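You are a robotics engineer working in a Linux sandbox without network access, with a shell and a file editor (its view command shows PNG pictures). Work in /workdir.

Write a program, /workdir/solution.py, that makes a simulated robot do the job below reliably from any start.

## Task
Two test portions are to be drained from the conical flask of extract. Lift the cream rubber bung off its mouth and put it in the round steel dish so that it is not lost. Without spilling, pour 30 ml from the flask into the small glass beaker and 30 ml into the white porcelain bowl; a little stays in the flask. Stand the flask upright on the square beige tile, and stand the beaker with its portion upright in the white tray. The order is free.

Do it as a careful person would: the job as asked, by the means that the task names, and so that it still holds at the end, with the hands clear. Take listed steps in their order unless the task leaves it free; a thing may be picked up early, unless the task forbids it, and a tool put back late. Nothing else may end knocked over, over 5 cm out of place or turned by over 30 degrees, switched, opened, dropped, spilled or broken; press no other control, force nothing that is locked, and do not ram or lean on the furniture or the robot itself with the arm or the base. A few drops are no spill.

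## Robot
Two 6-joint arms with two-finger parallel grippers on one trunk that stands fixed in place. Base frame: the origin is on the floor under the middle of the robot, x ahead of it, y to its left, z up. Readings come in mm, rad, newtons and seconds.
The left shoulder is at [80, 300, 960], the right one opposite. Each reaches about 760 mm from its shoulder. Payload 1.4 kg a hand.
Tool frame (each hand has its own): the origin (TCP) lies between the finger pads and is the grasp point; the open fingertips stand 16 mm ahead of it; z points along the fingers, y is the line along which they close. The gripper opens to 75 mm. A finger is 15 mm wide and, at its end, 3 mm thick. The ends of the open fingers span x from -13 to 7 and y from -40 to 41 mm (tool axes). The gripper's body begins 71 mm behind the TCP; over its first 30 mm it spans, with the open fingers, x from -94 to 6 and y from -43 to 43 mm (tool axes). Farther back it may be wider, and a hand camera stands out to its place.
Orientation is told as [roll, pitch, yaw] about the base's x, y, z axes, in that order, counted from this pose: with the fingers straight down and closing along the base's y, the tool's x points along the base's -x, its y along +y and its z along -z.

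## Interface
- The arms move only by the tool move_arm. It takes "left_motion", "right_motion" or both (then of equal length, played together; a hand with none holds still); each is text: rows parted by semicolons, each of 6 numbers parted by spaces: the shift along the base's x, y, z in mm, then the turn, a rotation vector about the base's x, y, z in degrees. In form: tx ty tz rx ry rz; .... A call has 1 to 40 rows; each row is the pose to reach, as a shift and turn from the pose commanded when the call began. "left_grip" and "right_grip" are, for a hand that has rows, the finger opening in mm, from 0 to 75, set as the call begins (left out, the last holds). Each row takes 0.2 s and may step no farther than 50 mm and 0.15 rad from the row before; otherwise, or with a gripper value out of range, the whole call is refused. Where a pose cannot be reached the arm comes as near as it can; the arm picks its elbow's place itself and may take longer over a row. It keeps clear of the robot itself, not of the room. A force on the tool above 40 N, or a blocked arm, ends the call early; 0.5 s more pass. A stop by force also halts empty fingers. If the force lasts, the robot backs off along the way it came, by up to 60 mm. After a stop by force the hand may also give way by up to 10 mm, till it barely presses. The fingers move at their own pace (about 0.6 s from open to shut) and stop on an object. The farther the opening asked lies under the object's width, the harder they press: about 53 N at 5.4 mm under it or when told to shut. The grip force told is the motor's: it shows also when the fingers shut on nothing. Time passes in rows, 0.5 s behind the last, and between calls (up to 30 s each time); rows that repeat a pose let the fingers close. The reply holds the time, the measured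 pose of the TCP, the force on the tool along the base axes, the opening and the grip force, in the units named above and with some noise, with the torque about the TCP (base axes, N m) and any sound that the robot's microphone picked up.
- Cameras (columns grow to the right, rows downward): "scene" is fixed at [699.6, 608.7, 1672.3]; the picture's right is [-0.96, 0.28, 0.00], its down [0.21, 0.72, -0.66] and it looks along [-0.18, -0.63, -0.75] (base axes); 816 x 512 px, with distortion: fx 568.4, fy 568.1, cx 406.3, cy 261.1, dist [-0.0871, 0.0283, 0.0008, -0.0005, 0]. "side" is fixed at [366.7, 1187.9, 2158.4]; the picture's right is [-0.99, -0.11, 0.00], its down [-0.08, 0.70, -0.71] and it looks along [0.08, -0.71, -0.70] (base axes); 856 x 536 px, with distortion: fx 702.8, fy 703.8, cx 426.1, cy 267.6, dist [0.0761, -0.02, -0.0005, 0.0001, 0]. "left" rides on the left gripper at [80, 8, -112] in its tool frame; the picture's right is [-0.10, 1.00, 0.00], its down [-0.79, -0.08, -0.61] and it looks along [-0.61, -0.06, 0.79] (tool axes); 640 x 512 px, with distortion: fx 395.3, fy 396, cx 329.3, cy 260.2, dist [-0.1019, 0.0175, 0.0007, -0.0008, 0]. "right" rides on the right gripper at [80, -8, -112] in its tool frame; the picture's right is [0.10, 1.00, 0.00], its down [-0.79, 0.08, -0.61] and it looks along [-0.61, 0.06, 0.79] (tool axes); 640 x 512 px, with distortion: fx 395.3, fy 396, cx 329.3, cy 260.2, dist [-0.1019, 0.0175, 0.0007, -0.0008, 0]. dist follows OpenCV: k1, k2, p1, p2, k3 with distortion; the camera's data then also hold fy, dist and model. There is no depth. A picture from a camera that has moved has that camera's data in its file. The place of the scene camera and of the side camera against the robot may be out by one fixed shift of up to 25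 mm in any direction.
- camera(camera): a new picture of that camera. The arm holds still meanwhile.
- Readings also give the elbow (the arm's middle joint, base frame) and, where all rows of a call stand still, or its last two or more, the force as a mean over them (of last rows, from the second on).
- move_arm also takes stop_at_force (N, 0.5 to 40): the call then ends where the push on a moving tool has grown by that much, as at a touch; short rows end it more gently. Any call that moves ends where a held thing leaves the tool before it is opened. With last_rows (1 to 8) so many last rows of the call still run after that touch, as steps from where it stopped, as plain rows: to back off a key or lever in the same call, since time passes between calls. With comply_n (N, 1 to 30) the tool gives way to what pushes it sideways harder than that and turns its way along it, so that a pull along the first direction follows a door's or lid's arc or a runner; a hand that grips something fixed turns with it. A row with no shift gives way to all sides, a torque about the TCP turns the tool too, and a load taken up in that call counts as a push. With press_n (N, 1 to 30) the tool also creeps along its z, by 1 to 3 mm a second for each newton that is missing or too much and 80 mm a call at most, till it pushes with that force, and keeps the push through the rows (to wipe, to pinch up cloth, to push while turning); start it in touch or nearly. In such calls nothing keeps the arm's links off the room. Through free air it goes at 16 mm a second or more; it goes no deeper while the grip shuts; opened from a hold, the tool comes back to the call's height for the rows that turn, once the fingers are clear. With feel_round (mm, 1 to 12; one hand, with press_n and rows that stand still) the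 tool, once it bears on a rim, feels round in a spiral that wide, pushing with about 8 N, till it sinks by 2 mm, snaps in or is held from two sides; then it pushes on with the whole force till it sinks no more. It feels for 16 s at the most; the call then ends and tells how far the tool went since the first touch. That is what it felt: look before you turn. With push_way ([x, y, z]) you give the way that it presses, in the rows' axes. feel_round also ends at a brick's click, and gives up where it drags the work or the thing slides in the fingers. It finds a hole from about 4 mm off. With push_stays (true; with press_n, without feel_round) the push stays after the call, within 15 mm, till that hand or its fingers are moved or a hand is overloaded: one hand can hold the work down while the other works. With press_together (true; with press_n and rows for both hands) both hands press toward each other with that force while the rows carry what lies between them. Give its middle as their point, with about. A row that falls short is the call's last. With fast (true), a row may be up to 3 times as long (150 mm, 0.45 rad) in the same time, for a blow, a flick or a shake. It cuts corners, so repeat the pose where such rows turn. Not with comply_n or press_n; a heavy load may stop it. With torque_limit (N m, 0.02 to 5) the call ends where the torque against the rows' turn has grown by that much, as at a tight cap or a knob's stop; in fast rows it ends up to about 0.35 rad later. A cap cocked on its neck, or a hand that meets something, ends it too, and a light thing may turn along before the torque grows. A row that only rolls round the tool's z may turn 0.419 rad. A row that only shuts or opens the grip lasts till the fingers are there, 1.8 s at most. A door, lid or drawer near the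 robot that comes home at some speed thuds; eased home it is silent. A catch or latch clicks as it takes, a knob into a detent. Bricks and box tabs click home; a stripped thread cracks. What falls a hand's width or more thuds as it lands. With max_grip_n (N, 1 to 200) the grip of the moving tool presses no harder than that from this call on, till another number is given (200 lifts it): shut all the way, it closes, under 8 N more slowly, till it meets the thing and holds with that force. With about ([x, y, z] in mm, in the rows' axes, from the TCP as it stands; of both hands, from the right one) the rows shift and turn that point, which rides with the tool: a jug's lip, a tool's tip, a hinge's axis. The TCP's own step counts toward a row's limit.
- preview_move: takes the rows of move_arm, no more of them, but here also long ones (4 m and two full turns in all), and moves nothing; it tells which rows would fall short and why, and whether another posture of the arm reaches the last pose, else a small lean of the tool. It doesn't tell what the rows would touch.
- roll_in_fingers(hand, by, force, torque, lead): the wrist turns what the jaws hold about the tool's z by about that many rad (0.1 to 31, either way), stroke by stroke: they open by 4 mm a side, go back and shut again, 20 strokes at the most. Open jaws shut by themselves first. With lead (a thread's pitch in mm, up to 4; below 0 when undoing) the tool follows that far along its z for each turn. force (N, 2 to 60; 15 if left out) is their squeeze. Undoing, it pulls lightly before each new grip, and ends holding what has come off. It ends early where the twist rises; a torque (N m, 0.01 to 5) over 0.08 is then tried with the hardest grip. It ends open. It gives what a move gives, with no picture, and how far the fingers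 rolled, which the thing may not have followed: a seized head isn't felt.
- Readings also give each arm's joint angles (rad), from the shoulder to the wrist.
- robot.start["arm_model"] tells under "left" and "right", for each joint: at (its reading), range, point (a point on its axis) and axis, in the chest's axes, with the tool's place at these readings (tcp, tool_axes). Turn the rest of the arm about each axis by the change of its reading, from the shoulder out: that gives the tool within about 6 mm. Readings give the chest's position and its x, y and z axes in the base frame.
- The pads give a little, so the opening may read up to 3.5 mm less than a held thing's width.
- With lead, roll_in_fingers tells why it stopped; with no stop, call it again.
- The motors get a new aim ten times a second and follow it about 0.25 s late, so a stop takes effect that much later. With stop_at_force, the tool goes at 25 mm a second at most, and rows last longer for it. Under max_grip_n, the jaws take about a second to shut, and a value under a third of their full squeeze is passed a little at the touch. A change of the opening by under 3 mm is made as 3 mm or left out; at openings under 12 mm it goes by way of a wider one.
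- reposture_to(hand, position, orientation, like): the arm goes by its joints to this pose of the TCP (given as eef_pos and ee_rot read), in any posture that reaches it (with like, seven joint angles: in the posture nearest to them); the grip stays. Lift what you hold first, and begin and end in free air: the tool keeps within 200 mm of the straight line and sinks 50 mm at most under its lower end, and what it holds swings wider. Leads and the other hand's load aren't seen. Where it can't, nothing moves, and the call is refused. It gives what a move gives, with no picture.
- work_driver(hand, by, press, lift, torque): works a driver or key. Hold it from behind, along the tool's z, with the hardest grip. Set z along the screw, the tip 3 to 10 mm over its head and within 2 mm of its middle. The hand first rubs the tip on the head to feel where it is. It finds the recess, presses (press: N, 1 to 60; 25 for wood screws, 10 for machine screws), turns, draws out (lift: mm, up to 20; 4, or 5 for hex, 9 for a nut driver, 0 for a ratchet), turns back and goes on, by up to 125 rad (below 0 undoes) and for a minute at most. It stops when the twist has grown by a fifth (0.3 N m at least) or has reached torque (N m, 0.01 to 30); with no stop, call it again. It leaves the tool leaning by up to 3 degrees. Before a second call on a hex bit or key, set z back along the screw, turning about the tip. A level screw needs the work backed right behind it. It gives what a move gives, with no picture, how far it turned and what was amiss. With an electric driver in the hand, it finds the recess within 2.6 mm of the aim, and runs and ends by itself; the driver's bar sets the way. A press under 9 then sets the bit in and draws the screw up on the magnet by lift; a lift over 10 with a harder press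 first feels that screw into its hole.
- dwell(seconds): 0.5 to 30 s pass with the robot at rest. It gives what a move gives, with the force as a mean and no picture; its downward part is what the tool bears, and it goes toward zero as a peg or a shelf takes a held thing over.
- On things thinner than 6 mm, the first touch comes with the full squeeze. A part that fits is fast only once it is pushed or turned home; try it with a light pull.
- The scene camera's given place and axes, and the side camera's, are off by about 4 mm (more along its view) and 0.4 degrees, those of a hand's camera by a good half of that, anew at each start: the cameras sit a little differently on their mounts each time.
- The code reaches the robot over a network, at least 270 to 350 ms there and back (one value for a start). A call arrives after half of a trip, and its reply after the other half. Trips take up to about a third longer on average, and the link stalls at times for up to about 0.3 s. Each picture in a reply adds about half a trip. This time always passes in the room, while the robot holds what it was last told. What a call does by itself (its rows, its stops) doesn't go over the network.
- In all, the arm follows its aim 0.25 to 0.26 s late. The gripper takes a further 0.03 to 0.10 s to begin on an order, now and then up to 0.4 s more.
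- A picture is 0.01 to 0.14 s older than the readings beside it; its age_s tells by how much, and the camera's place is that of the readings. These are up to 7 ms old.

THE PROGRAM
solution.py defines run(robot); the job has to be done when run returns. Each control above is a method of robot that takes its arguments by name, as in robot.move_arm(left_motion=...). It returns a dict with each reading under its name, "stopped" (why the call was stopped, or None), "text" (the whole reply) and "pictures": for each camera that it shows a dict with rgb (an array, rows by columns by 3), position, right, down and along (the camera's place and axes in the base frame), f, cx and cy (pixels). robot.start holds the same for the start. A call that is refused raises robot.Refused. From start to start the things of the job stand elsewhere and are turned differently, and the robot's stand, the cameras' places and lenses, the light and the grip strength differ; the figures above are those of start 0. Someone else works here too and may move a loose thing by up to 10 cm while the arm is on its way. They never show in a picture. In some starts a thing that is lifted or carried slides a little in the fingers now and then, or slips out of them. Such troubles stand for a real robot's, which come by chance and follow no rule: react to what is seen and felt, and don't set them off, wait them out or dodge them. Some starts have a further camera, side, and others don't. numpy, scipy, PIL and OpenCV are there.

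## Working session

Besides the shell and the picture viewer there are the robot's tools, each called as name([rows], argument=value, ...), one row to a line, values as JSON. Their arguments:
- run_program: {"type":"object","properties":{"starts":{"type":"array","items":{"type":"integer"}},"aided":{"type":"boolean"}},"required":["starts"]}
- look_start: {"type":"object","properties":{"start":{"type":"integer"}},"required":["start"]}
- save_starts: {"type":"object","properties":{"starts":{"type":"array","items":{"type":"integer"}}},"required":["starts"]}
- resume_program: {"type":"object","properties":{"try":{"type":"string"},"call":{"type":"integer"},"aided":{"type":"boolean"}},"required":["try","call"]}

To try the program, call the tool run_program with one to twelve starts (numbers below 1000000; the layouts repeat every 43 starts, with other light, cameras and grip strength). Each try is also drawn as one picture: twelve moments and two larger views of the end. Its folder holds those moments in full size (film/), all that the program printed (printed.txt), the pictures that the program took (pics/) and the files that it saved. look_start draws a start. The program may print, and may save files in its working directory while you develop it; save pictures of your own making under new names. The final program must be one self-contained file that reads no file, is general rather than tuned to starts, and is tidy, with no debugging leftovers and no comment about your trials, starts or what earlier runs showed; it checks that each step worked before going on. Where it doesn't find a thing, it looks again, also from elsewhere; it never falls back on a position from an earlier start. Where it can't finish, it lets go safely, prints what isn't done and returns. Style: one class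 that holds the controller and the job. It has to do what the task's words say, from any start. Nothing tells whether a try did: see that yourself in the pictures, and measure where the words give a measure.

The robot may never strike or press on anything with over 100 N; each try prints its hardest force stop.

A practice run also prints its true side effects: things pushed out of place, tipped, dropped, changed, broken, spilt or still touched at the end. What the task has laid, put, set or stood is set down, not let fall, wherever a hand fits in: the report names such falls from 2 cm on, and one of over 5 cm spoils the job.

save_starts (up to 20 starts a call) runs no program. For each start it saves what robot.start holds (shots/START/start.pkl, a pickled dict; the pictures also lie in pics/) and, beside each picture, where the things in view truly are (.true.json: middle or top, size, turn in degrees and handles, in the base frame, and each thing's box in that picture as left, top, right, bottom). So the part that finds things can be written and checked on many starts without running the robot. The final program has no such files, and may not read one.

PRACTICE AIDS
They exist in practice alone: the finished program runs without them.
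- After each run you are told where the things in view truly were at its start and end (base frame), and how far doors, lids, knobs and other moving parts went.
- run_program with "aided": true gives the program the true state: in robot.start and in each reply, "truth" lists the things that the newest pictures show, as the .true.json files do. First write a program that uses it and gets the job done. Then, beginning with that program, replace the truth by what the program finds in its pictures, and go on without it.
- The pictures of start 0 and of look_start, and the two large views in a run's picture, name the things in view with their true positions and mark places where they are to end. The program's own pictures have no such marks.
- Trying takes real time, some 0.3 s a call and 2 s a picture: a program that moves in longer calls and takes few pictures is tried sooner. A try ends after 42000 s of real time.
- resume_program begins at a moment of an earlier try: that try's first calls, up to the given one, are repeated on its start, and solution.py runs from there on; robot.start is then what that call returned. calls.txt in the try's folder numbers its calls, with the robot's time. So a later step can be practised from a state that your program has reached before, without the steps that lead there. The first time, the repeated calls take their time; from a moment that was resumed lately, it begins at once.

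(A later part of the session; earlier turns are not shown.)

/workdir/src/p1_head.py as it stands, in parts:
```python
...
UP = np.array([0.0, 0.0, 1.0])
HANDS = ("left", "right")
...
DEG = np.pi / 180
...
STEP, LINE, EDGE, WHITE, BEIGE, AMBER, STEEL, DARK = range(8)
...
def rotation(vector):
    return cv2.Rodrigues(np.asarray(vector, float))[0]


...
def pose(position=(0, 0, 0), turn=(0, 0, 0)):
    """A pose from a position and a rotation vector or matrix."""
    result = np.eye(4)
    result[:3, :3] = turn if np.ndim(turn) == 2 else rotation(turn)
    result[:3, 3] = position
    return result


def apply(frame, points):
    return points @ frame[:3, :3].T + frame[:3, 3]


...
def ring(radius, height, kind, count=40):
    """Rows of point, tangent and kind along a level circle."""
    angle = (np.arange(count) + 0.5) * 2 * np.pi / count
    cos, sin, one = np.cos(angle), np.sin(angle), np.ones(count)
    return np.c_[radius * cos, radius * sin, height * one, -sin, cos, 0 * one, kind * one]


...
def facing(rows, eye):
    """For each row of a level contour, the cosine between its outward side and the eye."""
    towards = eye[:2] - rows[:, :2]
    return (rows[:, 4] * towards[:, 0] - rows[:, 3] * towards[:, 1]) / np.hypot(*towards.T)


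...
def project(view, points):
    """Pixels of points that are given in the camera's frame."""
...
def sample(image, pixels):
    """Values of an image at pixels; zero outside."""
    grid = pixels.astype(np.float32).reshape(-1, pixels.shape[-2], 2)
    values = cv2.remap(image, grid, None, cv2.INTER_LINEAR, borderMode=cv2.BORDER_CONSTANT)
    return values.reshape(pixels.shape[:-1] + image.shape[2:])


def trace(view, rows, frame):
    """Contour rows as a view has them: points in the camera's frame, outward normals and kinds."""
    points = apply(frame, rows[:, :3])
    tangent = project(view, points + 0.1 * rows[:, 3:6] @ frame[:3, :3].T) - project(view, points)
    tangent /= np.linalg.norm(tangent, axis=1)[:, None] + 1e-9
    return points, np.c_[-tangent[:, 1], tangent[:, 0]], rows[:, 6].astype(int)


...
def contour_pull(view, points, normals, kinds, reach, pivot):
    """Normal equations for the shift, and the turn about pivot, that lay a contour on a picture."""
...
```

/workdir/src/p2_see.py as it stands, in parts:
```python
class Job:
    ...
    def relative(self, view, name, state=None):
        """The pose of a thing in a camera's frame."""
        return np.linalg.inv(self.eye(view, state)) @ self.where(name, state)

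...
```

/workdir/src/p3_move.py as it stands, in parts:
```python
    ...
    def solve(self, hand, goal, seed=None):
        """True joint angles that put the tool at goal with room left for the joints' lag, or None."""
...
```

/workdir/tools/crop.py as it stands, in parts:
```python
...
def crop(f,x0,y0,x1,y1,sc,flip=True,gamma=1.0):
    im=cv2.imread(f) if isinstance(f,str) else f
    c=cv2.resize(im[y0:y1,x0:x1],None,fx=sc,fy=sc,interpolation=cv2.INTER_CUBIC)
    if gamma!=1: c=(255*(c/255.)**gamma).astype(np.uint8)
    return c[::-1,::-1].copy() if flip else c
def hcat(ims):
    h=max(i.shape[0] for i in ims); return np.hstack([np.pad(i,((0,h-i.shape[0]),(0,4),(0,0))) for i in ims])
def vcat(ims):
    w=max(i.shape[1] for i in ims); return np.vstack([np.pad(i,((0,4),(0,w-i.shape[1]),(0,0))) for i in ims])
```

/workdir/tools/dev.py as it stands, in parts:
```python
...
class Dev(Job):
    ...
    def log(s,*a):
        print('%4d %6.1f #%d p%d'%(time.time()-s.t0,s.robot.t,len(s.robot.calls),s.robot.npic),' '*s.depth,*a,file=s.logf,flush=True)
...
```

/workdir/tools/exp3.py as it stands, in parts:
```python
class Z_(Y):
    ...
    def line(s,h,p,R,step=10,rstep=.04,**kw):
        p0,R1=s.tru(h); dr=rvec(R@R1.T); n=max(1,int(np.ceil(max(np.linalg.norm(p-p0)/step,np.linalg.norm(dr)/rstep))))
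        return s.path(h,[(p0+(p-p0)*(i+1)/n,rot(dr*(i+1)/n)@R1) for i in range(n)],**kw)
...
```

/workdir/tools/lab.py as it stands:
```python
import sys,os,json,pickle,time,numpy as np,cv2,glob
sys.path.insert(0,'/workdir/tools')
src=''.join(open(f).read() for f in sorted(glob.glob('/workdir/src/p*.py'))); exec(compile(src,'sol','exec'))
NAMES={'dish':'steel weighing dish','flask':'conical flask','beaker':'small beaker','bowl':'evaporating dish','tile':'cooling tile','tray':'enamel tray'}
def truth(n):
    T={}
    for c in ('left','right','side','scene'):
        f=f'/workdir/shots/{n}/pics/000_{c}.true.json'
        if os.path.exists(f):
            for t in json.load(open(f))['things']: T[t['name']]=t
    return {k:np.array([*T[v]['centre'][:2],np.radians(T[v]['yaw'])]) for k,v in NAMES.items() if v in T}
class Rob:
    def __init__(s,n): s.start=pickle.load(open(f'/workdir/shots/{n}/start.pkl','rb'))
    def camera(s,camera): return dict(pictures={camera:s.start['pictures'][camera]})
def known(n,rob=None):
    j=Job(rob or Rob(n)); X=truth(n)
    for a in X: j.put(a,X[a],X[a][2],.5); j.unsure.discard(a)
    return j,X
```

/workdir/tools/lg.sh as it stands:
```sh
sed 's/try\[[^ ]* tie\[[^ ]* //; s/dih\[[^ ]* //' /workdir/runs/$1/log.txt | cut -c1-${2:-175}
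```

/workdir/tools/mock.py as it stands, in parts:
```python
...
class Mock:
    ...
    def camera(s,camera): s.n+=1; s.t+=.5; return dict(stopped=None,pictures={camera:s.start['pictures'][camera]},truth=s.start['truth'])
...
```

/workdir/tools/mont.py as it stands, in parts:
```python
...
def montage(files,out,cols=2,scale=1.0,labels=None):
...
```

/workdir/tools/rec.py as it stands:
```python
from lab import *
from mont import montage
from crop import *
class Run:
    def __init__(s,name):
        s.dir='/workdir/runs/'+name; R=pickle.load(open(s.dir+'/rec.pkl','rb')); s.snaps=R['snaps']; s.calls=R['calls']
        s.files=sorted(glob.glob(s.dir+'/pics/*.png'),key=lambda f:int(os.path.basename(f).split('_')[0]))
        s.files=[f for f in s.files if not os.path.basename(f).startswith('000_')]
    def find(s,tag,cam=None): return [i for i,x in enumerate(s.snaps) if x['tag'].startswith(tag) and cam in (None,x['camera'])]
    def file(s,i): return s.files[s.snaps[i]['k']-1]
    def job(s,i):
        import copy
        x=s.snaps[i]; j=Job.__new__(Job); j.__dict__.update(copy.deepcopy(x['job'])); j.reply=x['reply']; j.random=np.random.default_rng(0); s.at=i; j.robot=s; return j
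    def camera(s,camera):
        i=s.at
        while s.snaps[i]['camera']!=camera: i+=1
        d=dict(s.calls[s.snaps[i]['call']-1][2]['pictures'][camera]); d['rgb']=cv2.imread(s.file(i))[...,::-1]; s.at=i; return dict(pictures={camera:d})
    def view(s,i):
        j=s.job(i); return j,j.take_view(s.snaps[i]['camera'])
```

```bash
cd /workdir; cat tools/mock.py; cat tools/m1.py; cat tools/mockrun.py; cat tools/mont.py tools/crop.py; ls runs/011_start18 runs/011_start18/pics | head -40; cat shots/0/pics/*scene.true.json | head -60
```

```text
from lab import *
import lab
class Mock:
    def __init__(s,n):
        s.start=pickle.load(open(f'/workdir/shots/{n}/start.pkl','rb')); s.start['truth']=[]
        for c in ('scene','left','right','side'): s.start['truth']+=json.load(open(f'/workdir/shots/{n}/pics/000_{c}.true.json'))['things']
        s.A={h:make_arm(s.start,h) for h in HANDS}; s.q={h:a.zero.copy() for h,a in s.A.items()}; s.t=0; s.n=0; s.p={h:a.zero.copy() for h,a in s.A.items()}; s.w={h:75. for h in HANDS}; s.job=None; s.calls=0
    def rep(s):
        r={k:v for k,v in s.start.items() if k not in('pictures','arm_model')}; r['t']=round(s.t,1); r['stopped']=None
        for h,a in s.A.items():
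            q=s.p[h]-(s.job.sag(h,s.p[h],s.job.arms[h].weight) if s.job else 0)
            r[h+'_joint angles']=np.insert(q,2,0).round(3); r[h+'_grip_width']=s.w[h]; r[h+'_eef_pos']=chain(a,q)[0][:3,3]
        return r
    def move_arm(s,**k):
        s.calls+=1; assert s.calls<1500
        for h,a in s.A.items():
            if h+'_motion' in k:
                T=chain(a,s.q[h])[0]; rows=np.array([[float(v) for v in r.split()] for r in k[h+'_motion'].split(';')]); assert len(rows)<=40
                last=T
                for r in rows:
                    G=pose(T[:3,3]+r[:3],rotation(r[3:]*DEG)@T[:3,:3]); g=gap(G,last); last=G
                    assert np.linalg.norm(g[:3])<50 and np.linalg.norm(g[3:])<.15,g
                    s.q[h],ok=solve_arm(a,G,s.q[h]); s.t+=.2; s.p[h]=np.clip(s.p[h],s.q[h]-.9*FRICTION,s.q[h]+.9*FRICTION)
                    if not ok: print('mock: short row')
            if h+'_grip' in k:
                s.w[h]=k[h+'_grip']
                if s.w[h]==0:
                    z=s.job.tool(h)[2,3]-BENCH; s.w[h]=31.5 if z>140 else 52 if np.linalg.norm((s.job.tool(h)[:3,3]-s.job.spot('beaker'))[:2])<20 else np.interp(z,[26,112],[74,34])
        s.t+=.9; return s.rep()
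    def camera(s,camera): s.n+=1; s.t+=.5; return dict(stopped=None,pictures={camera:s.start['pictures'][camera]},truth=s.start['truth'])
def blind(cls,n):
    X=truth(n)
    class B(cls):
        def __init__(s,r):
            cls.__init__(s,r); m=getattr(r,"r",r); m.job=s; s._m=None
        def look(s,*h): getattr(s.robot,"r",s.robot).n+=len(h)+2; return [],{k:np.array([[.8,1]]*(2+len(h))) for k in BULK}
        def bare(s,*a): return True
        def survey(s):
            for h in HANDS: assert s.travel(h,s.rest_pose(h))
            for a in X: s.put(a,X[a],X[a][2],.5); s.unsure.discard(a)
    return B
from mock import *
for n in map(int,sys.argv[1:]):
    r=Mock(n); t0=time.time(); j=blind(Job,n)(r); j.survey(); out='%2d'%n
    P={k:j.spot(k) for k in ('flask','beaker')}; ok=j.arrange(); out+=' arr %d %s'%(ok,[(k[0],*(j.spot(k)-v)[:2].round().astype(int).tolist()) for k,v in P.items() if np.linalg.norm(j.spot(k)-v)>5])
    ok=j.pick('right','bung') and j.stow_bung('right'); out+=' bung %d'%ok
    if ok:
        ok=j.pick('right','flask',j.pours_with); out+=' flask %d'%ok
    if ok:
        T=j.tool('right'); out+=' dip %2d'%(-np.arcsin(T[2,2])/DEG)
        for v in ('beaker','bowl'):
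            p=j.plan_pour('right',v,j.in_hand('flask'))
            if p is None: out+=' %s NONE'%v; continue
            ok=j.travel('right',j.pour_pose(v,p,0)) and j.tip('right',v,p,0,100*DEG,14) and j.tip('right',v,p,100*DEG,0,14)
            out+=' %s(%d,%d,%d) %d'%(v,p.side/DEG,(p.heading-p.side-j.heading('right',j.spot(v)))/DEG,p.height,ok)
        ok=j.stand('right','flask','tile',lambda:j.spots_on('tile','flask')); out+=' tile %d'%ok
    ok=j.travel('right',j.rest_pose('right')); out+=' rest %d'%ok
    ok=j.pick('left','beaker',j.fits_tray); out+=' beaker %d'%ok
    if ok: ok=j.stand('left','beaker','tray',lambda:j.spots_on('tray','beaker')); out+=' tray %d'%ok
    print(out,'sim %d calls %d pics %d real %d'%(r.t,r.calls,r.n,time.time()-t0),flush=True)
from mock import *
import mock
for n in map(int,sys.argv[1:]):
    g={}; exec(compile(open('/workdir/solution.py').read(),'solution.py','exec'),g); g['WRAP']=lambda c:blind(c,n); os.makedirs('/tmp/mock',exist_ok=True); os.chdir('/tmp/mock')
    r=Mock(n); t=time.time(); g['main'](r); print('MOCK',n,'sim %d pics %d calls %d real %d'%(r.t,r.n,r.calls,time.time()-t))
import sys,cv2,numpy as np
def montage(files,out,cols=2,scale=1.0,labels=None):
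    ims=[cv2.imread(f) if isinstance(f,str) else f for f in files]
    ims=[cv2.resize(i,None,fx=scale,fy=scale,interpolation=cv2.INTER_AREA if scale<1 else cv2.INTER_CUBIC) for i in ims]
    h=max(i.shape[0] for i in ims); w=max(i.shape[1] for i in ims)
    rows=(len(ims)+cols-1)//cols
    M=np.zeros((rows*h,cols*w,3),np.uint8)
    for k,i in enumerate(ims):
        i=i.copy()
        lab=labels[k] if labels else (files[k][-32:] if isinstance(files[k],str) else str(k))
        cv2.putText(i,lab,(3,12),0,0.42,(0,255,255),1)
        M[k//cols*h:k//cols*h+i.shape[0],k%cols*w:k%cols*w+i.shape[1]]=i
    cv2.imwrite(out,M)
if __name__=='__main__':
    montage(sys.argv[4:],sys.argv[1],int(sys.argv[2]),float(sys.argv[3]))
import cv2,numpy as np
def crop(f,x0,y0,x1,y1,sc,flip=True,gamma=1.0):
    im=cv2.imread(f) if isinstance(f,str) else f
    c=cv2.resize(im[y0:y1,x0:x1],None,fx=sc,fy=sc,interpolation=cv2.INTER_CUBIC)
    if gamma!=1: c=(255*(c/255.)**gamma).astype(np.uint8)
    return c[::-1,::-1].copy() if flip else c
def hcat(ims):
    h=max(i.shape[0] for i in ims); return np.hstack([np.pad(i,((0,h-i.shape[0]),(0,4),(0,0))) for i in ims])
def vcat(ims):
    w=max(i.shape[1] for i in ims); return np.vstack([np.pad(i,((0,4),(0,w-i.shape[1]),(0,0))) for i in ims])
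runs/011_start18:
calls.txt
film
film.png
log.txt
pics
printed.txt
rec.pkl
solution.py

runs/011_start18/pics:
000_left.json
000_left.png
000_right.json
000_right.png
000_scene.json
000_scene.png
000_side.json
000_side.png
004_scene.json
004_scene.png
005_side.json
005_side.png
006_left.json
006_left.png
007_right.json
007_right.png
008_scene.json
008_scene.png
009_side.json
009_side.png
013_scene.json
013_scene.png
014_side.json
014_side.png
015_right.json
015_right.png
017_scene.json
017_scene.png
018_side.json
{"time_s": 0.0, "things": [{"name": "rubber bung", "centre": [719.0, -63.0, 939.0], "size": [38.0, 38.0, 26.0], "yaw": -20.0, "tilt": 0, "foot_top_z": [926.0, 952.0], "box": [276, 243, 299, 269]}, {"name": "steel weighing dish", "centre": [492.0, -269.0, 805.0], "size": [83.0, 85.0, 34.0], "yaw": 89.0, "tilt": 0, "foot_top_z": [788.0, 822.0], "box": [367, 188, 406, 221]}, {"name": "conical flask", "centre": [720.0, -63.0, 857.0], "size": [81.0, 83.0, 138.0], "yaw": -20.0, "tilt": 0, "foot_top_z": [788.0, 926.0], "box": [276, 255, 321, 324]}, {"name": "small beaker", "centre": [580.0, 75.0, 824.0], "size": [56.0, 53.0, 72.0], "yaw": -83.0, "tilt": 0, "foot_top_z": [788.0, 860.0], "box": [371, 314, 405, 362]}, {"name": "evaporating dish", "centre": [509.0, -52.0, 805.0], "size": [84.0, 84.0, 33.0], "yaw": -70.0, "tilt": 0, "foot_top_z": [788.0, 821.0], "box": [386, 261, 429, 298]}, {"name": "cooling tile", "centre": [693.0, -253.0, 794.0], "size": [150.0, 150.0, 12.0], "yaw": -158.0, "tilt": 0, "foot_top_z": [788.0, 800.0], "box": [250, 198, 347, 273]}, {"name": "enamel tray", "centre": [714.0, 233.0, 799.0], "size": [260.0, 180.0, 22.0], "yaw": -174.0, "tilt": 0, "foot_top_z": [788.0, 810.0], "box": [239, 373, 428, 524]}, {"name": "moisture analyser power switch",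 "centre": [676.0, 390.0, 833.0], "moves": "turns", "axis": [0.0, 1.0, 0.0], "pivot": [680.0, 390.0, 834.0], "now": -0.0, "shut_open": [0.0, 24.0], "box": [377, 527, 383, 533]}, {"name": "moisture analyser stop key", "centre": [697.0, 395.0, 865.0], "moves": "slides", "axis": [0.0, 0.0, -1.0], "now": -0.0, "shut_open": [0.0, 3.0], "box": [357, 526, 368, 532]}, {"name": "moisture analyser start key", "centre": [720.0, 395.0, 865.0], "moves": "slides", "axis": [0.0, 0.0, -1.0], "now": -0.0, "shut_open": [0.0, 3.0]}, {"name": "weighing left drawer", "centre": [625.0, 327.0, 576.0], "handles": [[432.0, 328.0, 598.0]], "moves": "slides", "axis": [-1.0, 0.0, 0.0], "now": 0.0, "shut_open": [0.0, 360.0]}]}
```

```bash
cd /workdir; export OMP_NUM_THREADS=1 OPENBLAS_NUM_THREADS=1; cat > tools/v1.py <<'E'
from rec import *
def cropat(R,i,name,half,sc,z=17):
    j,v=R.view(i); F=j.relative(v,name); c=project(v,apply(F,UP*z)); s=v.focal[0]/apply(F,UP*z)[2]
    h=half*s; M=np.array([[sc/s,0,(h-c[0])*sc/s],[0,sc/s,(h-c[1])*sc/s]])
    im=cv2.warpAffine(v.rgb[...,::-1],M,(int(2*half*sc),)*2,flags=cv2.INTER_CUBIC)
    return im[::-1,::-1].copy() if v.camera in HANDS else im
if __name__=='__main__':
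    R=Run(sys.argv[1]); name=sys.argv[2]; cam=sys.argv[3]
    idx=[i for i,x in enumerate(R.snaps) if x['camera']==cam and x['tag'].split(' ')[0] in ('empty','pour','back','up','rest')]
    ims=[cropat(R,i,name,52,2.5,17 if name=='bowl' else 36) for i in idx]
    montage(ims,'/workdir/view/a.png',5,1.0,['%d %s %.0f'%(i,R.snaps[i]['tag'],R.snaps[i]['t']) for i in idx])
E
cd tools; python v1.py 011_start0 beaker left; cp ../view/a.png ../view/a0.png; python v1.py 011_start18 bowl left
```

```text
(no output)
```

View /workdir/view/a0.png

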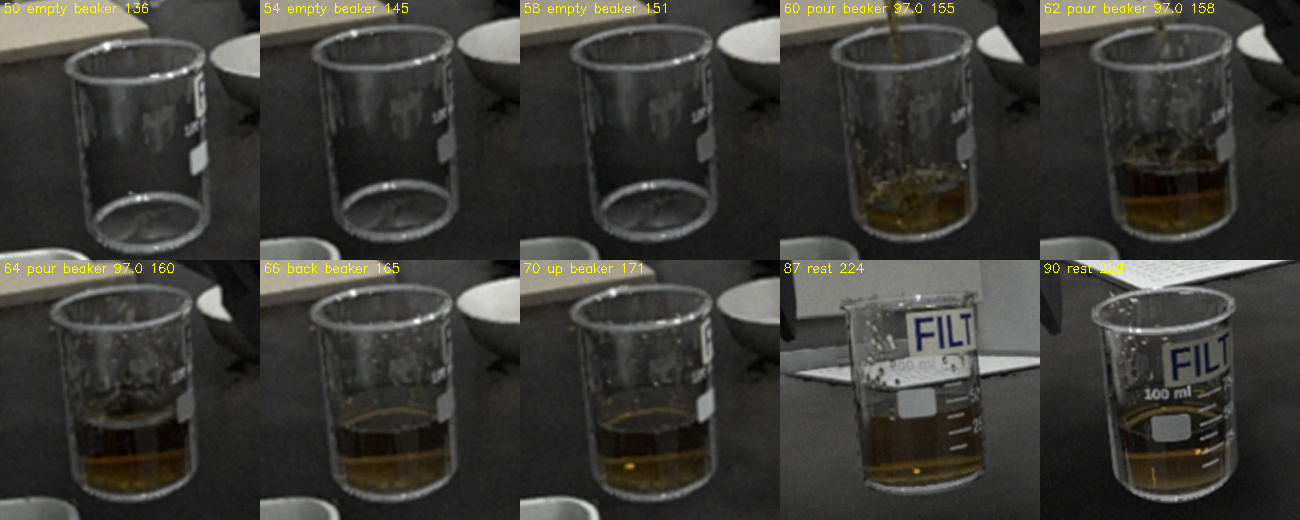

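View /workdir/view/a.png

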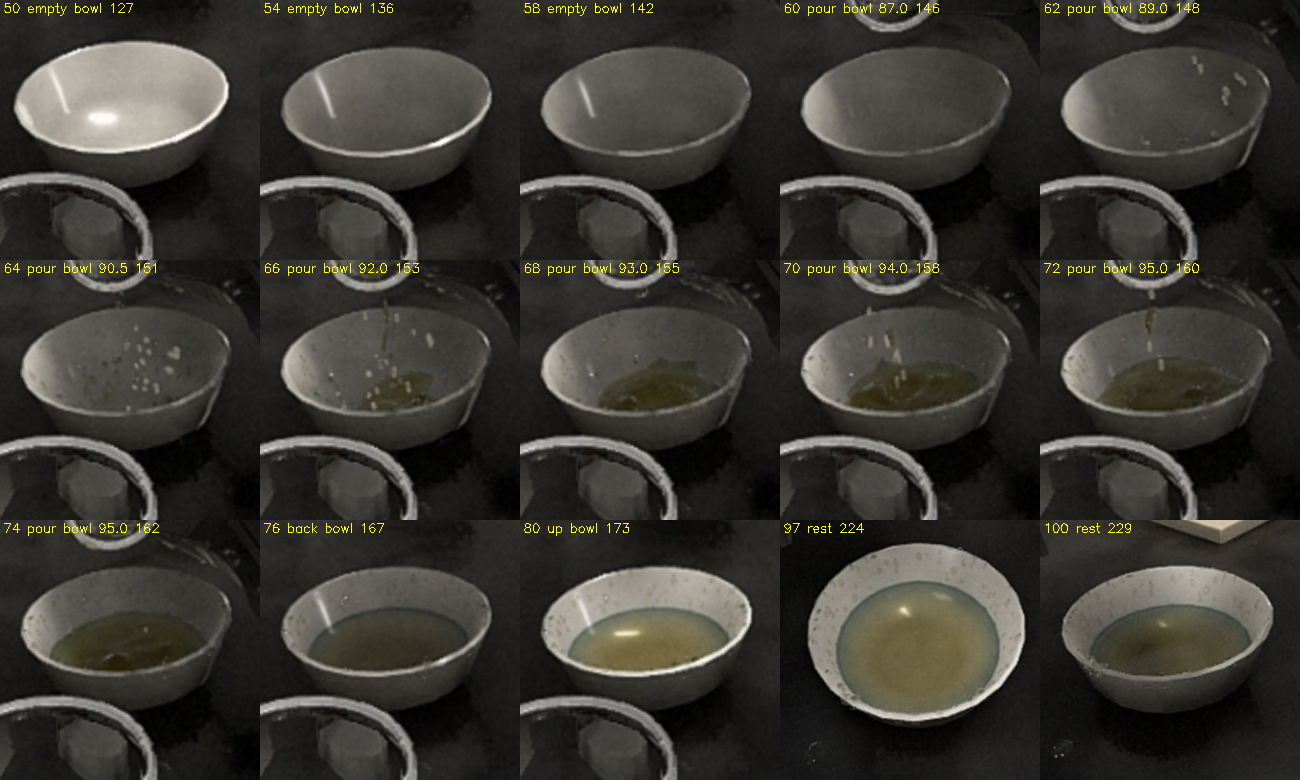

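```bash
cd /workdir; export OMP_NUM_THREADS=1 OPENBLAS_NUM_THREADS=1; cat > tools/v2.py <<'E'
from rec import *
def refit(j,v,name,rows,spread=6):
    F=j.relative(v,name); piv=F[:3,3].copy(); e=np.zeros(6); prior=np.diag(np.array([spread]*3+[.01]*3)**-2.)
    for reach in (10,7,5,4,3,2.5,2.5):
        G=pose(piv+e[:3],rotation(e[3:])@F[:3,:3])
        W,p=contour_pull(v,*trace(v,rows,G),reach,G[:3,3]); e+=np.linalg.solve(W+prior,p-prior@e)
    return pose(piv+e[:3],rotation(e[3:])@F[:3,:3])
def unwrap(v,F,r,z0,z1,sc,half=80,far=False,img=None):
    eye=np.linalg.inv(F)[:3,3]; a0=np.arctan2(eye[1],eye[0])+far*np.pi
    a=a0+np.linspace(-half,half,int(2*half*1.2))*DEG; z=np.arange(z1,z0,-1/sc); rr=r(z) if callable(r) else r+0*z
    P=np.stack([rr[:,None]*np.cos(a),rr[:,None]*np.sin(a),z[:,None]+0*a],-1)
    return sample(v.rgb[...,::-1].copy() if img is None else img,project(v,apply(F,P)))
def ticks(im,z1,sc,step=5):
    for z in range(0,int(z1),step):
        y=int((z1-z)*sc); cv2.line(im,(0,y),(8,y),(0,255,255),1); cv2.putText(im,str(z),(9,y+3),0,.3,(0,255,255),1)
    return im
if __name__=='__main__':
    R=Run('011_start0'); out=[]
    for i in (58,62,64,66,87,90):
        j,v=R.view(i); eye=np.linalg.inv(j.relative(v,'beaker'))[:3,3]
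        base=ring(24.3,1.0,LINE,60)
        F=refit(j,v,'beaker',np.vstack([ring(26.3,70.9,LINE,80),base[facing(base,eye)>.3]]))
        eye=np.linalg.inv(F)[:3,3]
        print(i,np.linalg.norm(eye),np.degrees(np.arctan2(eye[2]-17,np.hypot(*eye[:2]))),(F-j.relative(v,'beaker'))[:3,3].round(1))
        out.append(ticks(crop(unwrap(v,F,25,-5,76,8),0,0,999,999,1,False,.7),76,8))
    cv2.imwrite('/workdir/view/a.png',hcat(out))
E
cd tools; python v2.py
```

```text
58 370.0055720947801 25.70866408169218 [ 0.2 -0.8  6.4]
62 368.3465820847252 25.532345357964054 [ 0.7 -0.7  4.7]
64 368.35604032614617 25.510178216706723 [ 0.8 -0.7  4.7]
66 368.1594139376264 25.542582530613625 [ 0.3 -0.5  4.6]
87 253.61904094036808 11.007291924949563 [-1.5 -1.4  9.2]
90 252.6682206466058 30.17587306256837 [ 0.1 -0.4  4.8]
```

View /workdir/view/a.png

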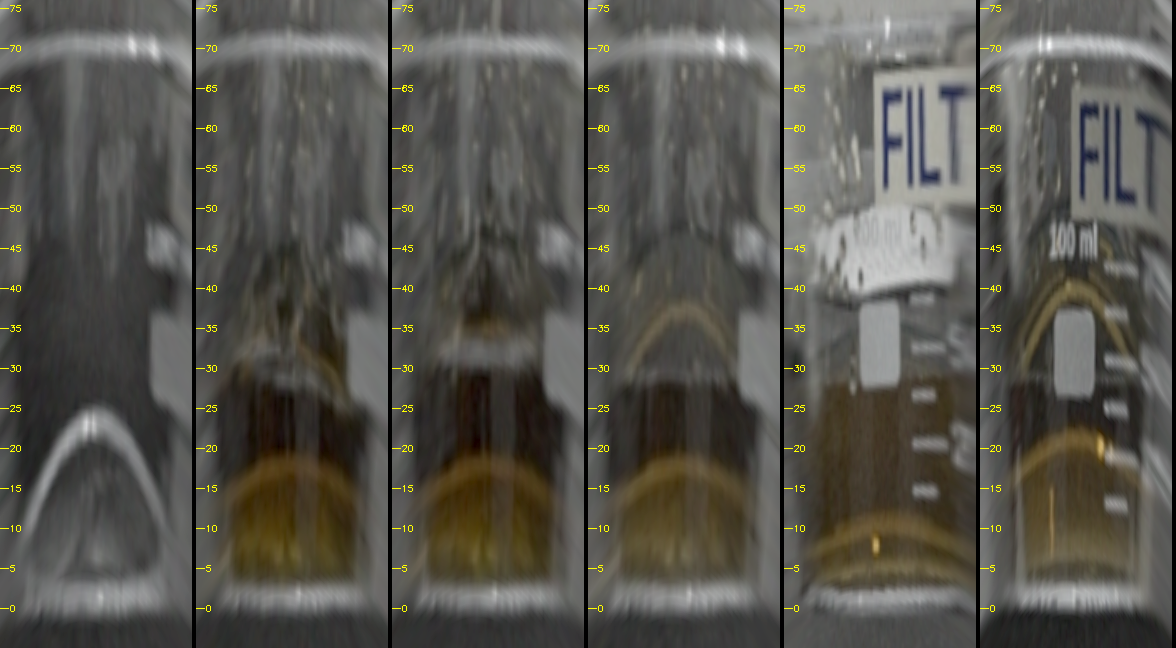

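```bash
cd /workdir; export OMP_NUM_THREADS=1 OPENBLAS_NUM_THREADS=1; cat > tools/v3.py <<'E'
from v2 import *
for n in sorted(os.listdir('/workdir/runs')):
    if n[:3] in('010','011'):
        R=Run(n); print(n,[(i,x['tag'][:11],x['camera'][0]) for i,x in enumerate(R.snaps) if x['tag'][:2] in('up','re') and x['camera'] in HANDS])
out=[]
for n,idx in (('011_start18',(97,100)),('011_start1',None),('011_start15',None)):
    R=Run(n); idx=idx or R.find('rest','left')
    for i in idx:
        j,v=R.view(i); F=refit(j,v,'bowl',ring(41.9,32.5,STEP,120)); eye=np.linalg.inv(F)[:3,3]
        print(n,i,np.linalg.norm(eye).round(),np.degrees(np.arctan2(eye[2]-17,np.hypot(*eye[:2]))).round(),(F-j.relative(v,'bowl'))[:3,3].round(1))
        c=project(v,apply(F,UP*17)); s=v.focal[0]/apply(F,UP*17)[2]; sc=4.3; h=50*s
        M=np.array([[sc/s,0,(h-c[0])*sc/s],[0,sc/s,(h-c[1])*sc/s]]); im=cv2.warpAffine(v.rgb[...,::-1],M,(430,430),flags=cv2.INTER_CUBIC)
        out.append(crop(im,0,0,999,999,1,True,.7))
montage([out[k] for k in (0,2,4,1,3,5) if k<len(out)],'/workdir/view/a.png',3,1.0)
E
cd tools; python v3.py
```

```text
010_start0 []
010_start15 [(92, 'up bowl', 'l'), (93, 'up bowl', 'r'), (130, 'up beaker', 'l'), (131, 'up beaker', 'r'), (141, 'rest', 'r'), (144, 'rest', 'r'), (147, 'rest', 'l'), (150, 'rest', 'l'), (153, 'rest', 'l'), (156, 'rest', 'l')]
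010_start18 []
010_start20 []
010_start24 [(92, 'up bowl', 'l'), (93, 'up bowl', 'r')]
010_start34 []
011_start0 [(70, 'up beaker', 'l'), (71, 'up beaker', 'r'), (81, 'rest', 'r'), (84, 'rest', 'r'), (87, 'rest', 'l'), (90, 'rest', 'l')]
011_start1 [(80, 'up bowl', 'l'), (81, 'up bowl', 'r'), (91, 'rest', 'r'), (94, 'rest', 'r'), (97, 'rest', 'l'), (100, 'rest', 'l')]
011_start15 [(80, 'up bowl', 'l'), (81, 'up bowl', 'r'), (91, 'rest', 'r'), (94, 'rest', 'r'), (97, 'rest', 'l'), (100, 'rest', 'l')]
011_start18 [(80, 'up bowl', 'l'), (81, 'up bowl', 'r'), (91, 'rest', 'r'), (94, 'rest', 'r'), (97, 'rest', 'l'), (100, 'rest', 'l')]
011_start20 []
011_start27 []
011_start29 [(80, 'up beaker', 'l'), (81, 'up beaker', 'r'), (91, 'rest', 'r'), (94, 'rest', 'r'), (97, 'rest', 'l'), (100, 'rest', 'l')]
011_start3 []
011_start18 97 254.0 54.0 [-3.5  2.1  0.8]
011_start18 100 251.0 34.0 [-0.3  0.2  2.9]
011_start1 97 546.0 29.0 [-1.9 -0.5  3.3]
011_start1 100 244.0 35.0 [-0.9  3.2 -5.2]
011_start15 97 252.0 54.0 [-5.3  3.1  0.6]
011_start15 100 250.0 35.0 [-0.4 -0.1  1.1]
```

View /workdir/view/a.png

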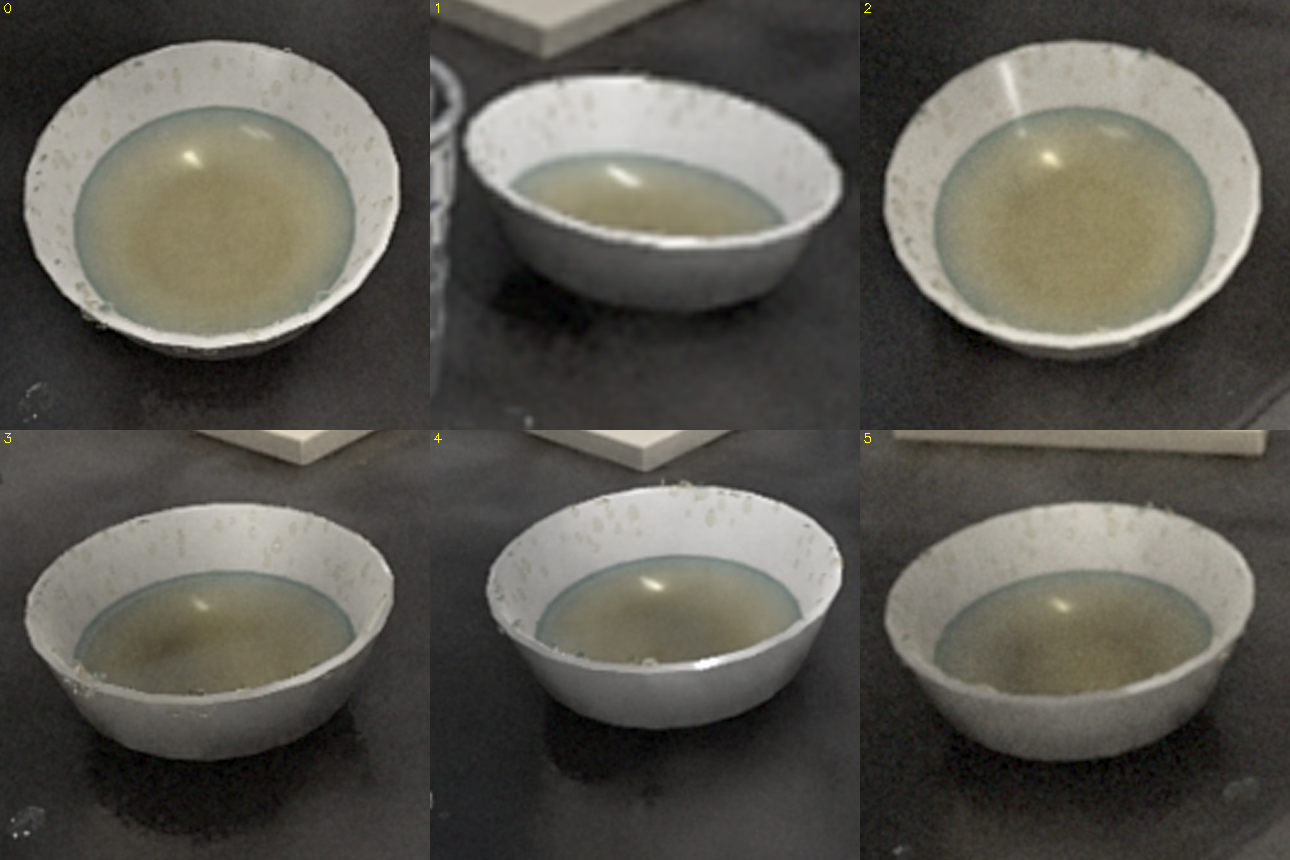

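```bash
cd /workdir; export OMP_NUM_THREADS=1 OPENBLAS_NUM_THREADS=1; cat > tools/v4.py <<'E'
from v2 import *
out=[]
for n,idx in (('011_start18',(97,100,80)),('011_start1',(100,80)),('011_start15',(97,100,80))):
    R=Run(n)
    for i in idx:
        j,v=R.view(i); F=refit(j,v,'bowl',ring(41.7,32.5,STEP,120)); eye=np.linalg.inv(F)[:3,3]
        sh=cv2.GaussianBlur(np.log(v.rgb[...,0].astype(np.float32)+10),(0,0),.6); best=[]
        for r in np.arange(29,36,.1):
            for z in np.arange(10,22,.1):
                a=ring(r,z,0,80); vis=(facing(a,eye)<(0.0 if eye[2]/np.linalg.norm(eye)>.7 else -.3)); a=a[vis]
                P,N,_=trace(v,a,F); p=project(v,P); best.append(((sample(sh,p+.7*N)-sample(sh,p-.7*N)).mean(),r,z))
        print(n,i,np.round(max(best),2))
# flask unwrap before/after
rad=lambda z:np.interp(z,[0,8,22,90],[38,40.5,37.5,21.5])
for n in ('011_start18','011_start1','011_start15','011_start0'):
    R=Run(n); first=[i for i,x in enumerate(R.snaps) if x['camera']=='right'][1]
    for i in (first,R.find('rest','right')[0]):
        j,v=R.view(i); F=R.job(i+1).relative(v,'flask') if i==first else j.relative(v,'flask'); eye=np.linalg.inv(F)[:3,3]
        print(n,i,np.linalg.norm(eye).round(),np.degrees(np.arctan2(eye[2]-17,np.hypot(*eye[:2]))).round())
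        c=project(v,apply(F,UP*22)); s=v.focal[0]/apply(F,UP*22)[2]; sc=3.2; h=50*s
        M=np.array([[sc/s,0,(h-c[0])*sc/s],[0,sc/s,(h-c[1])*sc/s]]); im=cv2.warpAffine(v.rgb[...,::-1],M,(320,320),flags=cv2.INTER_CUBIC)
        out.append(crop(im,0,0,999,999,1,True,.7))
montage(out[0::2]+out[1::2],'/workdir/view/a.png',4,1.0)
E
cd tools; python v4.py
```

```text
011_start18 97 [ 0.3 32.8 18. ]
011_start18 100 [ 0.29 32.9  17.5 ]
011_start18 80 [ 0.28 33.2  17.2 ]
011_start1 100 [ 0.06 35.9  21.6 ]
011_start1 80 [ 0.27 32.8  16.  ]
011_start15 97 [ 0.25 32.8  17.9 ]
011_start15 100 [ 0.24 32.7  17.7 ]
011_start15 80 [ 0.23 33.1  17.2 ]
011_start18 8 257.0 37.0
011_start18 91 290.0 38.0
011_start1 8 254.0 38.0
011_start1 91 291.0 38.0
011_start15 8 232.0 31.0
011_start15 91 289.0 38.0
011_start0 8 257.0 36.0
011_start0 81 290.0 38.0
```

View /workdir/view/a.png

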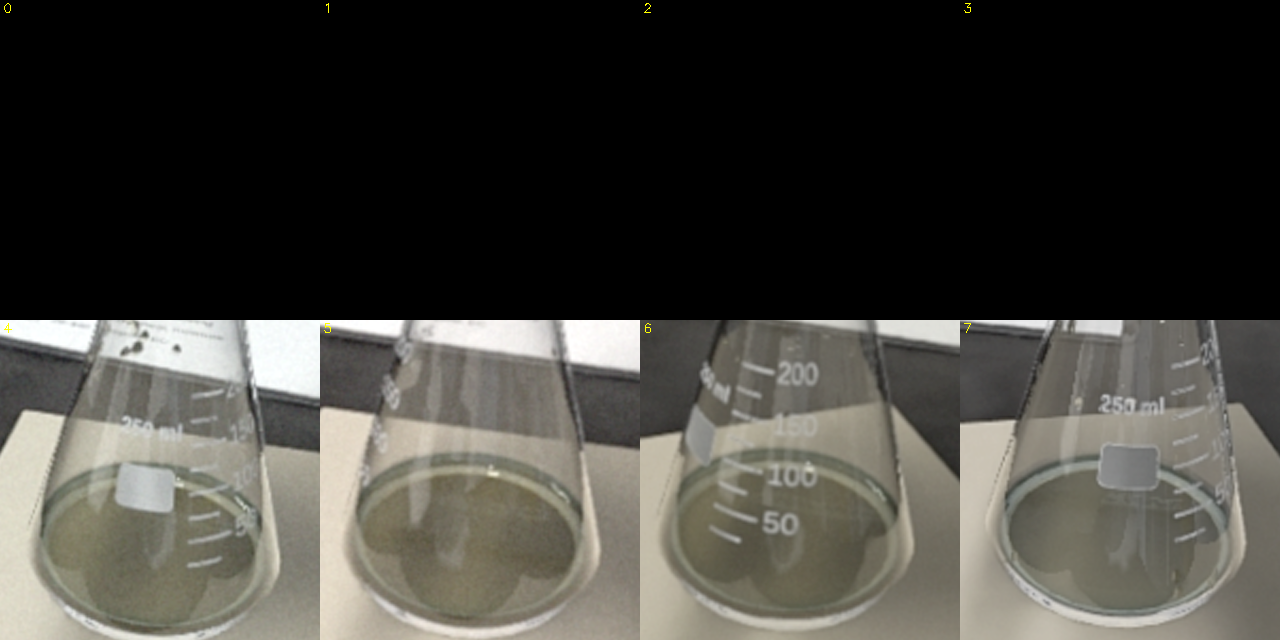

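```bash
cd /workdir; export OMP_NUM_THREADS=1 OPENBLAS_NUM_THREADS=1; cat > tools/v5.py <<'E'
from v2 import *
rad=lambda z:20.5+19*(np.clip(z-3,0,40)/29.5)**.62
rows=[]
for n in ('011_start18','011_start1','011_start15'):
    R=Run(n); out=[]
    for i in R.find('pour','left')[2:]+R.find('back','left')+R.find('up','left'):
        j,v=R.view(i); F=refit(j,v,'bowl',ring(41.7,32.5,STEP,120),3); eye=np.linalg.inv(F)[:3,3]
        im=unwrap(v,F,rad,3,33,8,65,True); im=np.clip(im*(170/np.percentile(im,85)),0,255).astype(np.uint8)
        im=ticks(im,33,8); cv2.putText(im,'%s %.1f'%(R.snaps[i]['tag'][-4:],R.snaps[i]['t']),(30,12),0,.4,(0,0,255),1); out.append(im)
    print(n,np.linalg.norm(eye).round(),np.degrees(np.arctan2(eye[2]-17,np.hypot(*eye[:2]))).round())
    rows.append(hcat(out))
cv2.imwrite('/workdir/view/a.png',vcat(rows))
E
cd tools; python v5.py
```

```text
011_start18 353.0 32.0
011_start1 359.0 39.0
011_start15 306.0 39.0
```

View /workdir/view/a.png

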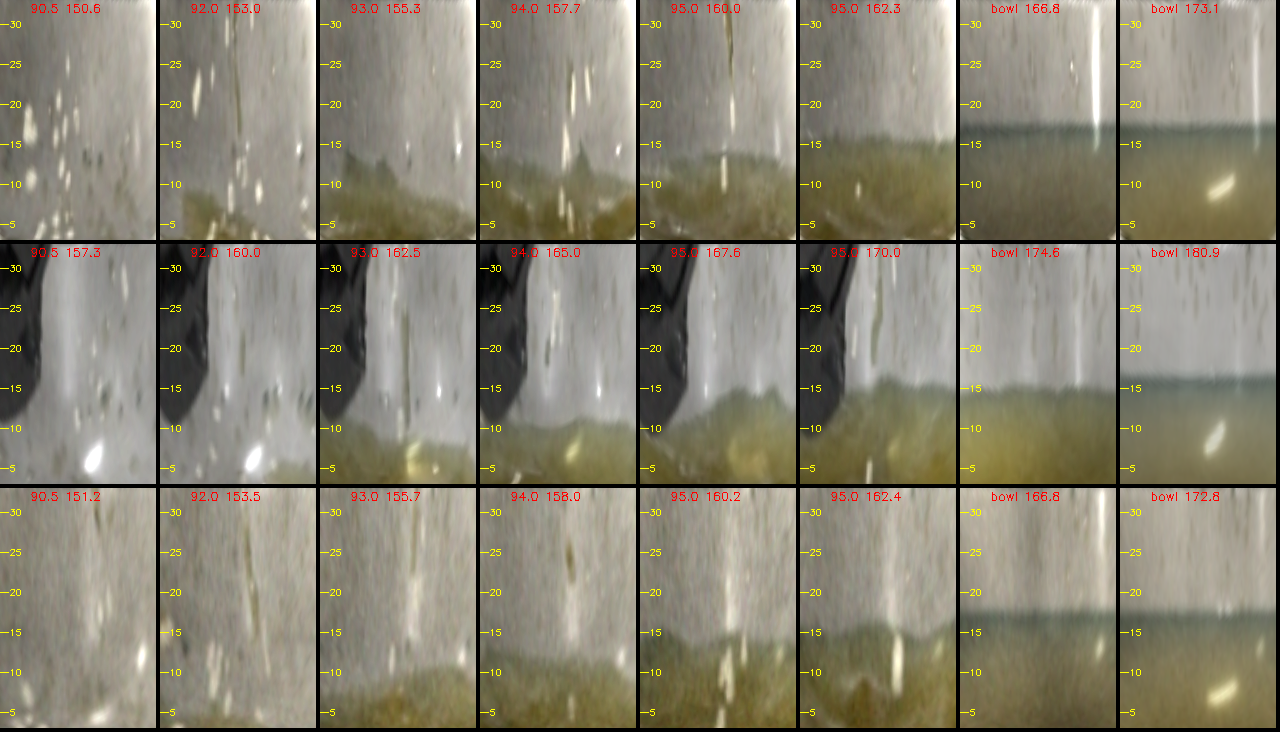

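```bash
cd /workdir; export OMP_NUM_THREADS=1 OPENBLAS_NUM_THREADS=1; cat > tools/v6.py <<'E'
from v2 import *
def plot(curves,H,W=110):
    im=np.full((H,W,3),255,np.uint8)
    for c,col in curves:
        cv2.polylines(im,[np.c_[np.clip(c*W,0,W-1),np.arange(len(c))].astype(np.int32)],False,col,1)
    return im
def panel(v,F,z1=45):
    im=unwrap(v,F,24.5,-3,z1,7,50); L=np.log(im.astype(float)+8); y=np.median((L[...,2]+L[...,1])/2-L[...,0],1)-j.cast[v.camera]; b=np.median(L[...,0],1)
    return hcat([ticks(crop(im,0,0,999,999,1,False,.65),z1,7),plot([(y+.1,(0,140,255)),((b-2.5)/2.5,(255,0,0)),(y*0+.1,(200,200,200))],len(y),85)])
if __name__=='__main__':
  out=[]
  for n,idx in (('011_start0',(60,62,66,87,90)),('010_start15',(131,144,147,150,153,156,126))):
    R=Run(n)
    for i in idx:
        j,v=R.view(i); eye=np.linalg.inv(j.relative(v,'beaker'))[:3,3]; base=ring(24.3,1.0,LINE,60)
        F=refit(j,v,'beaker',np.vstack([ring(26.3,70.9,LINE,80),base[facing(base,eye)>.3]])); eye=np.linalg.inv(F)[:3,3]
        p=panel(v,F); cv2.putText(p,'%d %s d%d e%d'%(i,v.camera[0],np.linalg.norm(eye),np.degrees(np.arctan2(eye[2]-17,np.hypot(*eye[:2])))),(25,12),0,.4,(0,0,255),1); out.append(p)
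  cv2.imwrite('/workdir/view/a.png',vcat([hcat(out[:6]),hcat(out[6:])]))
E
cd tools; python v6.py
```

```text
(no output)
```

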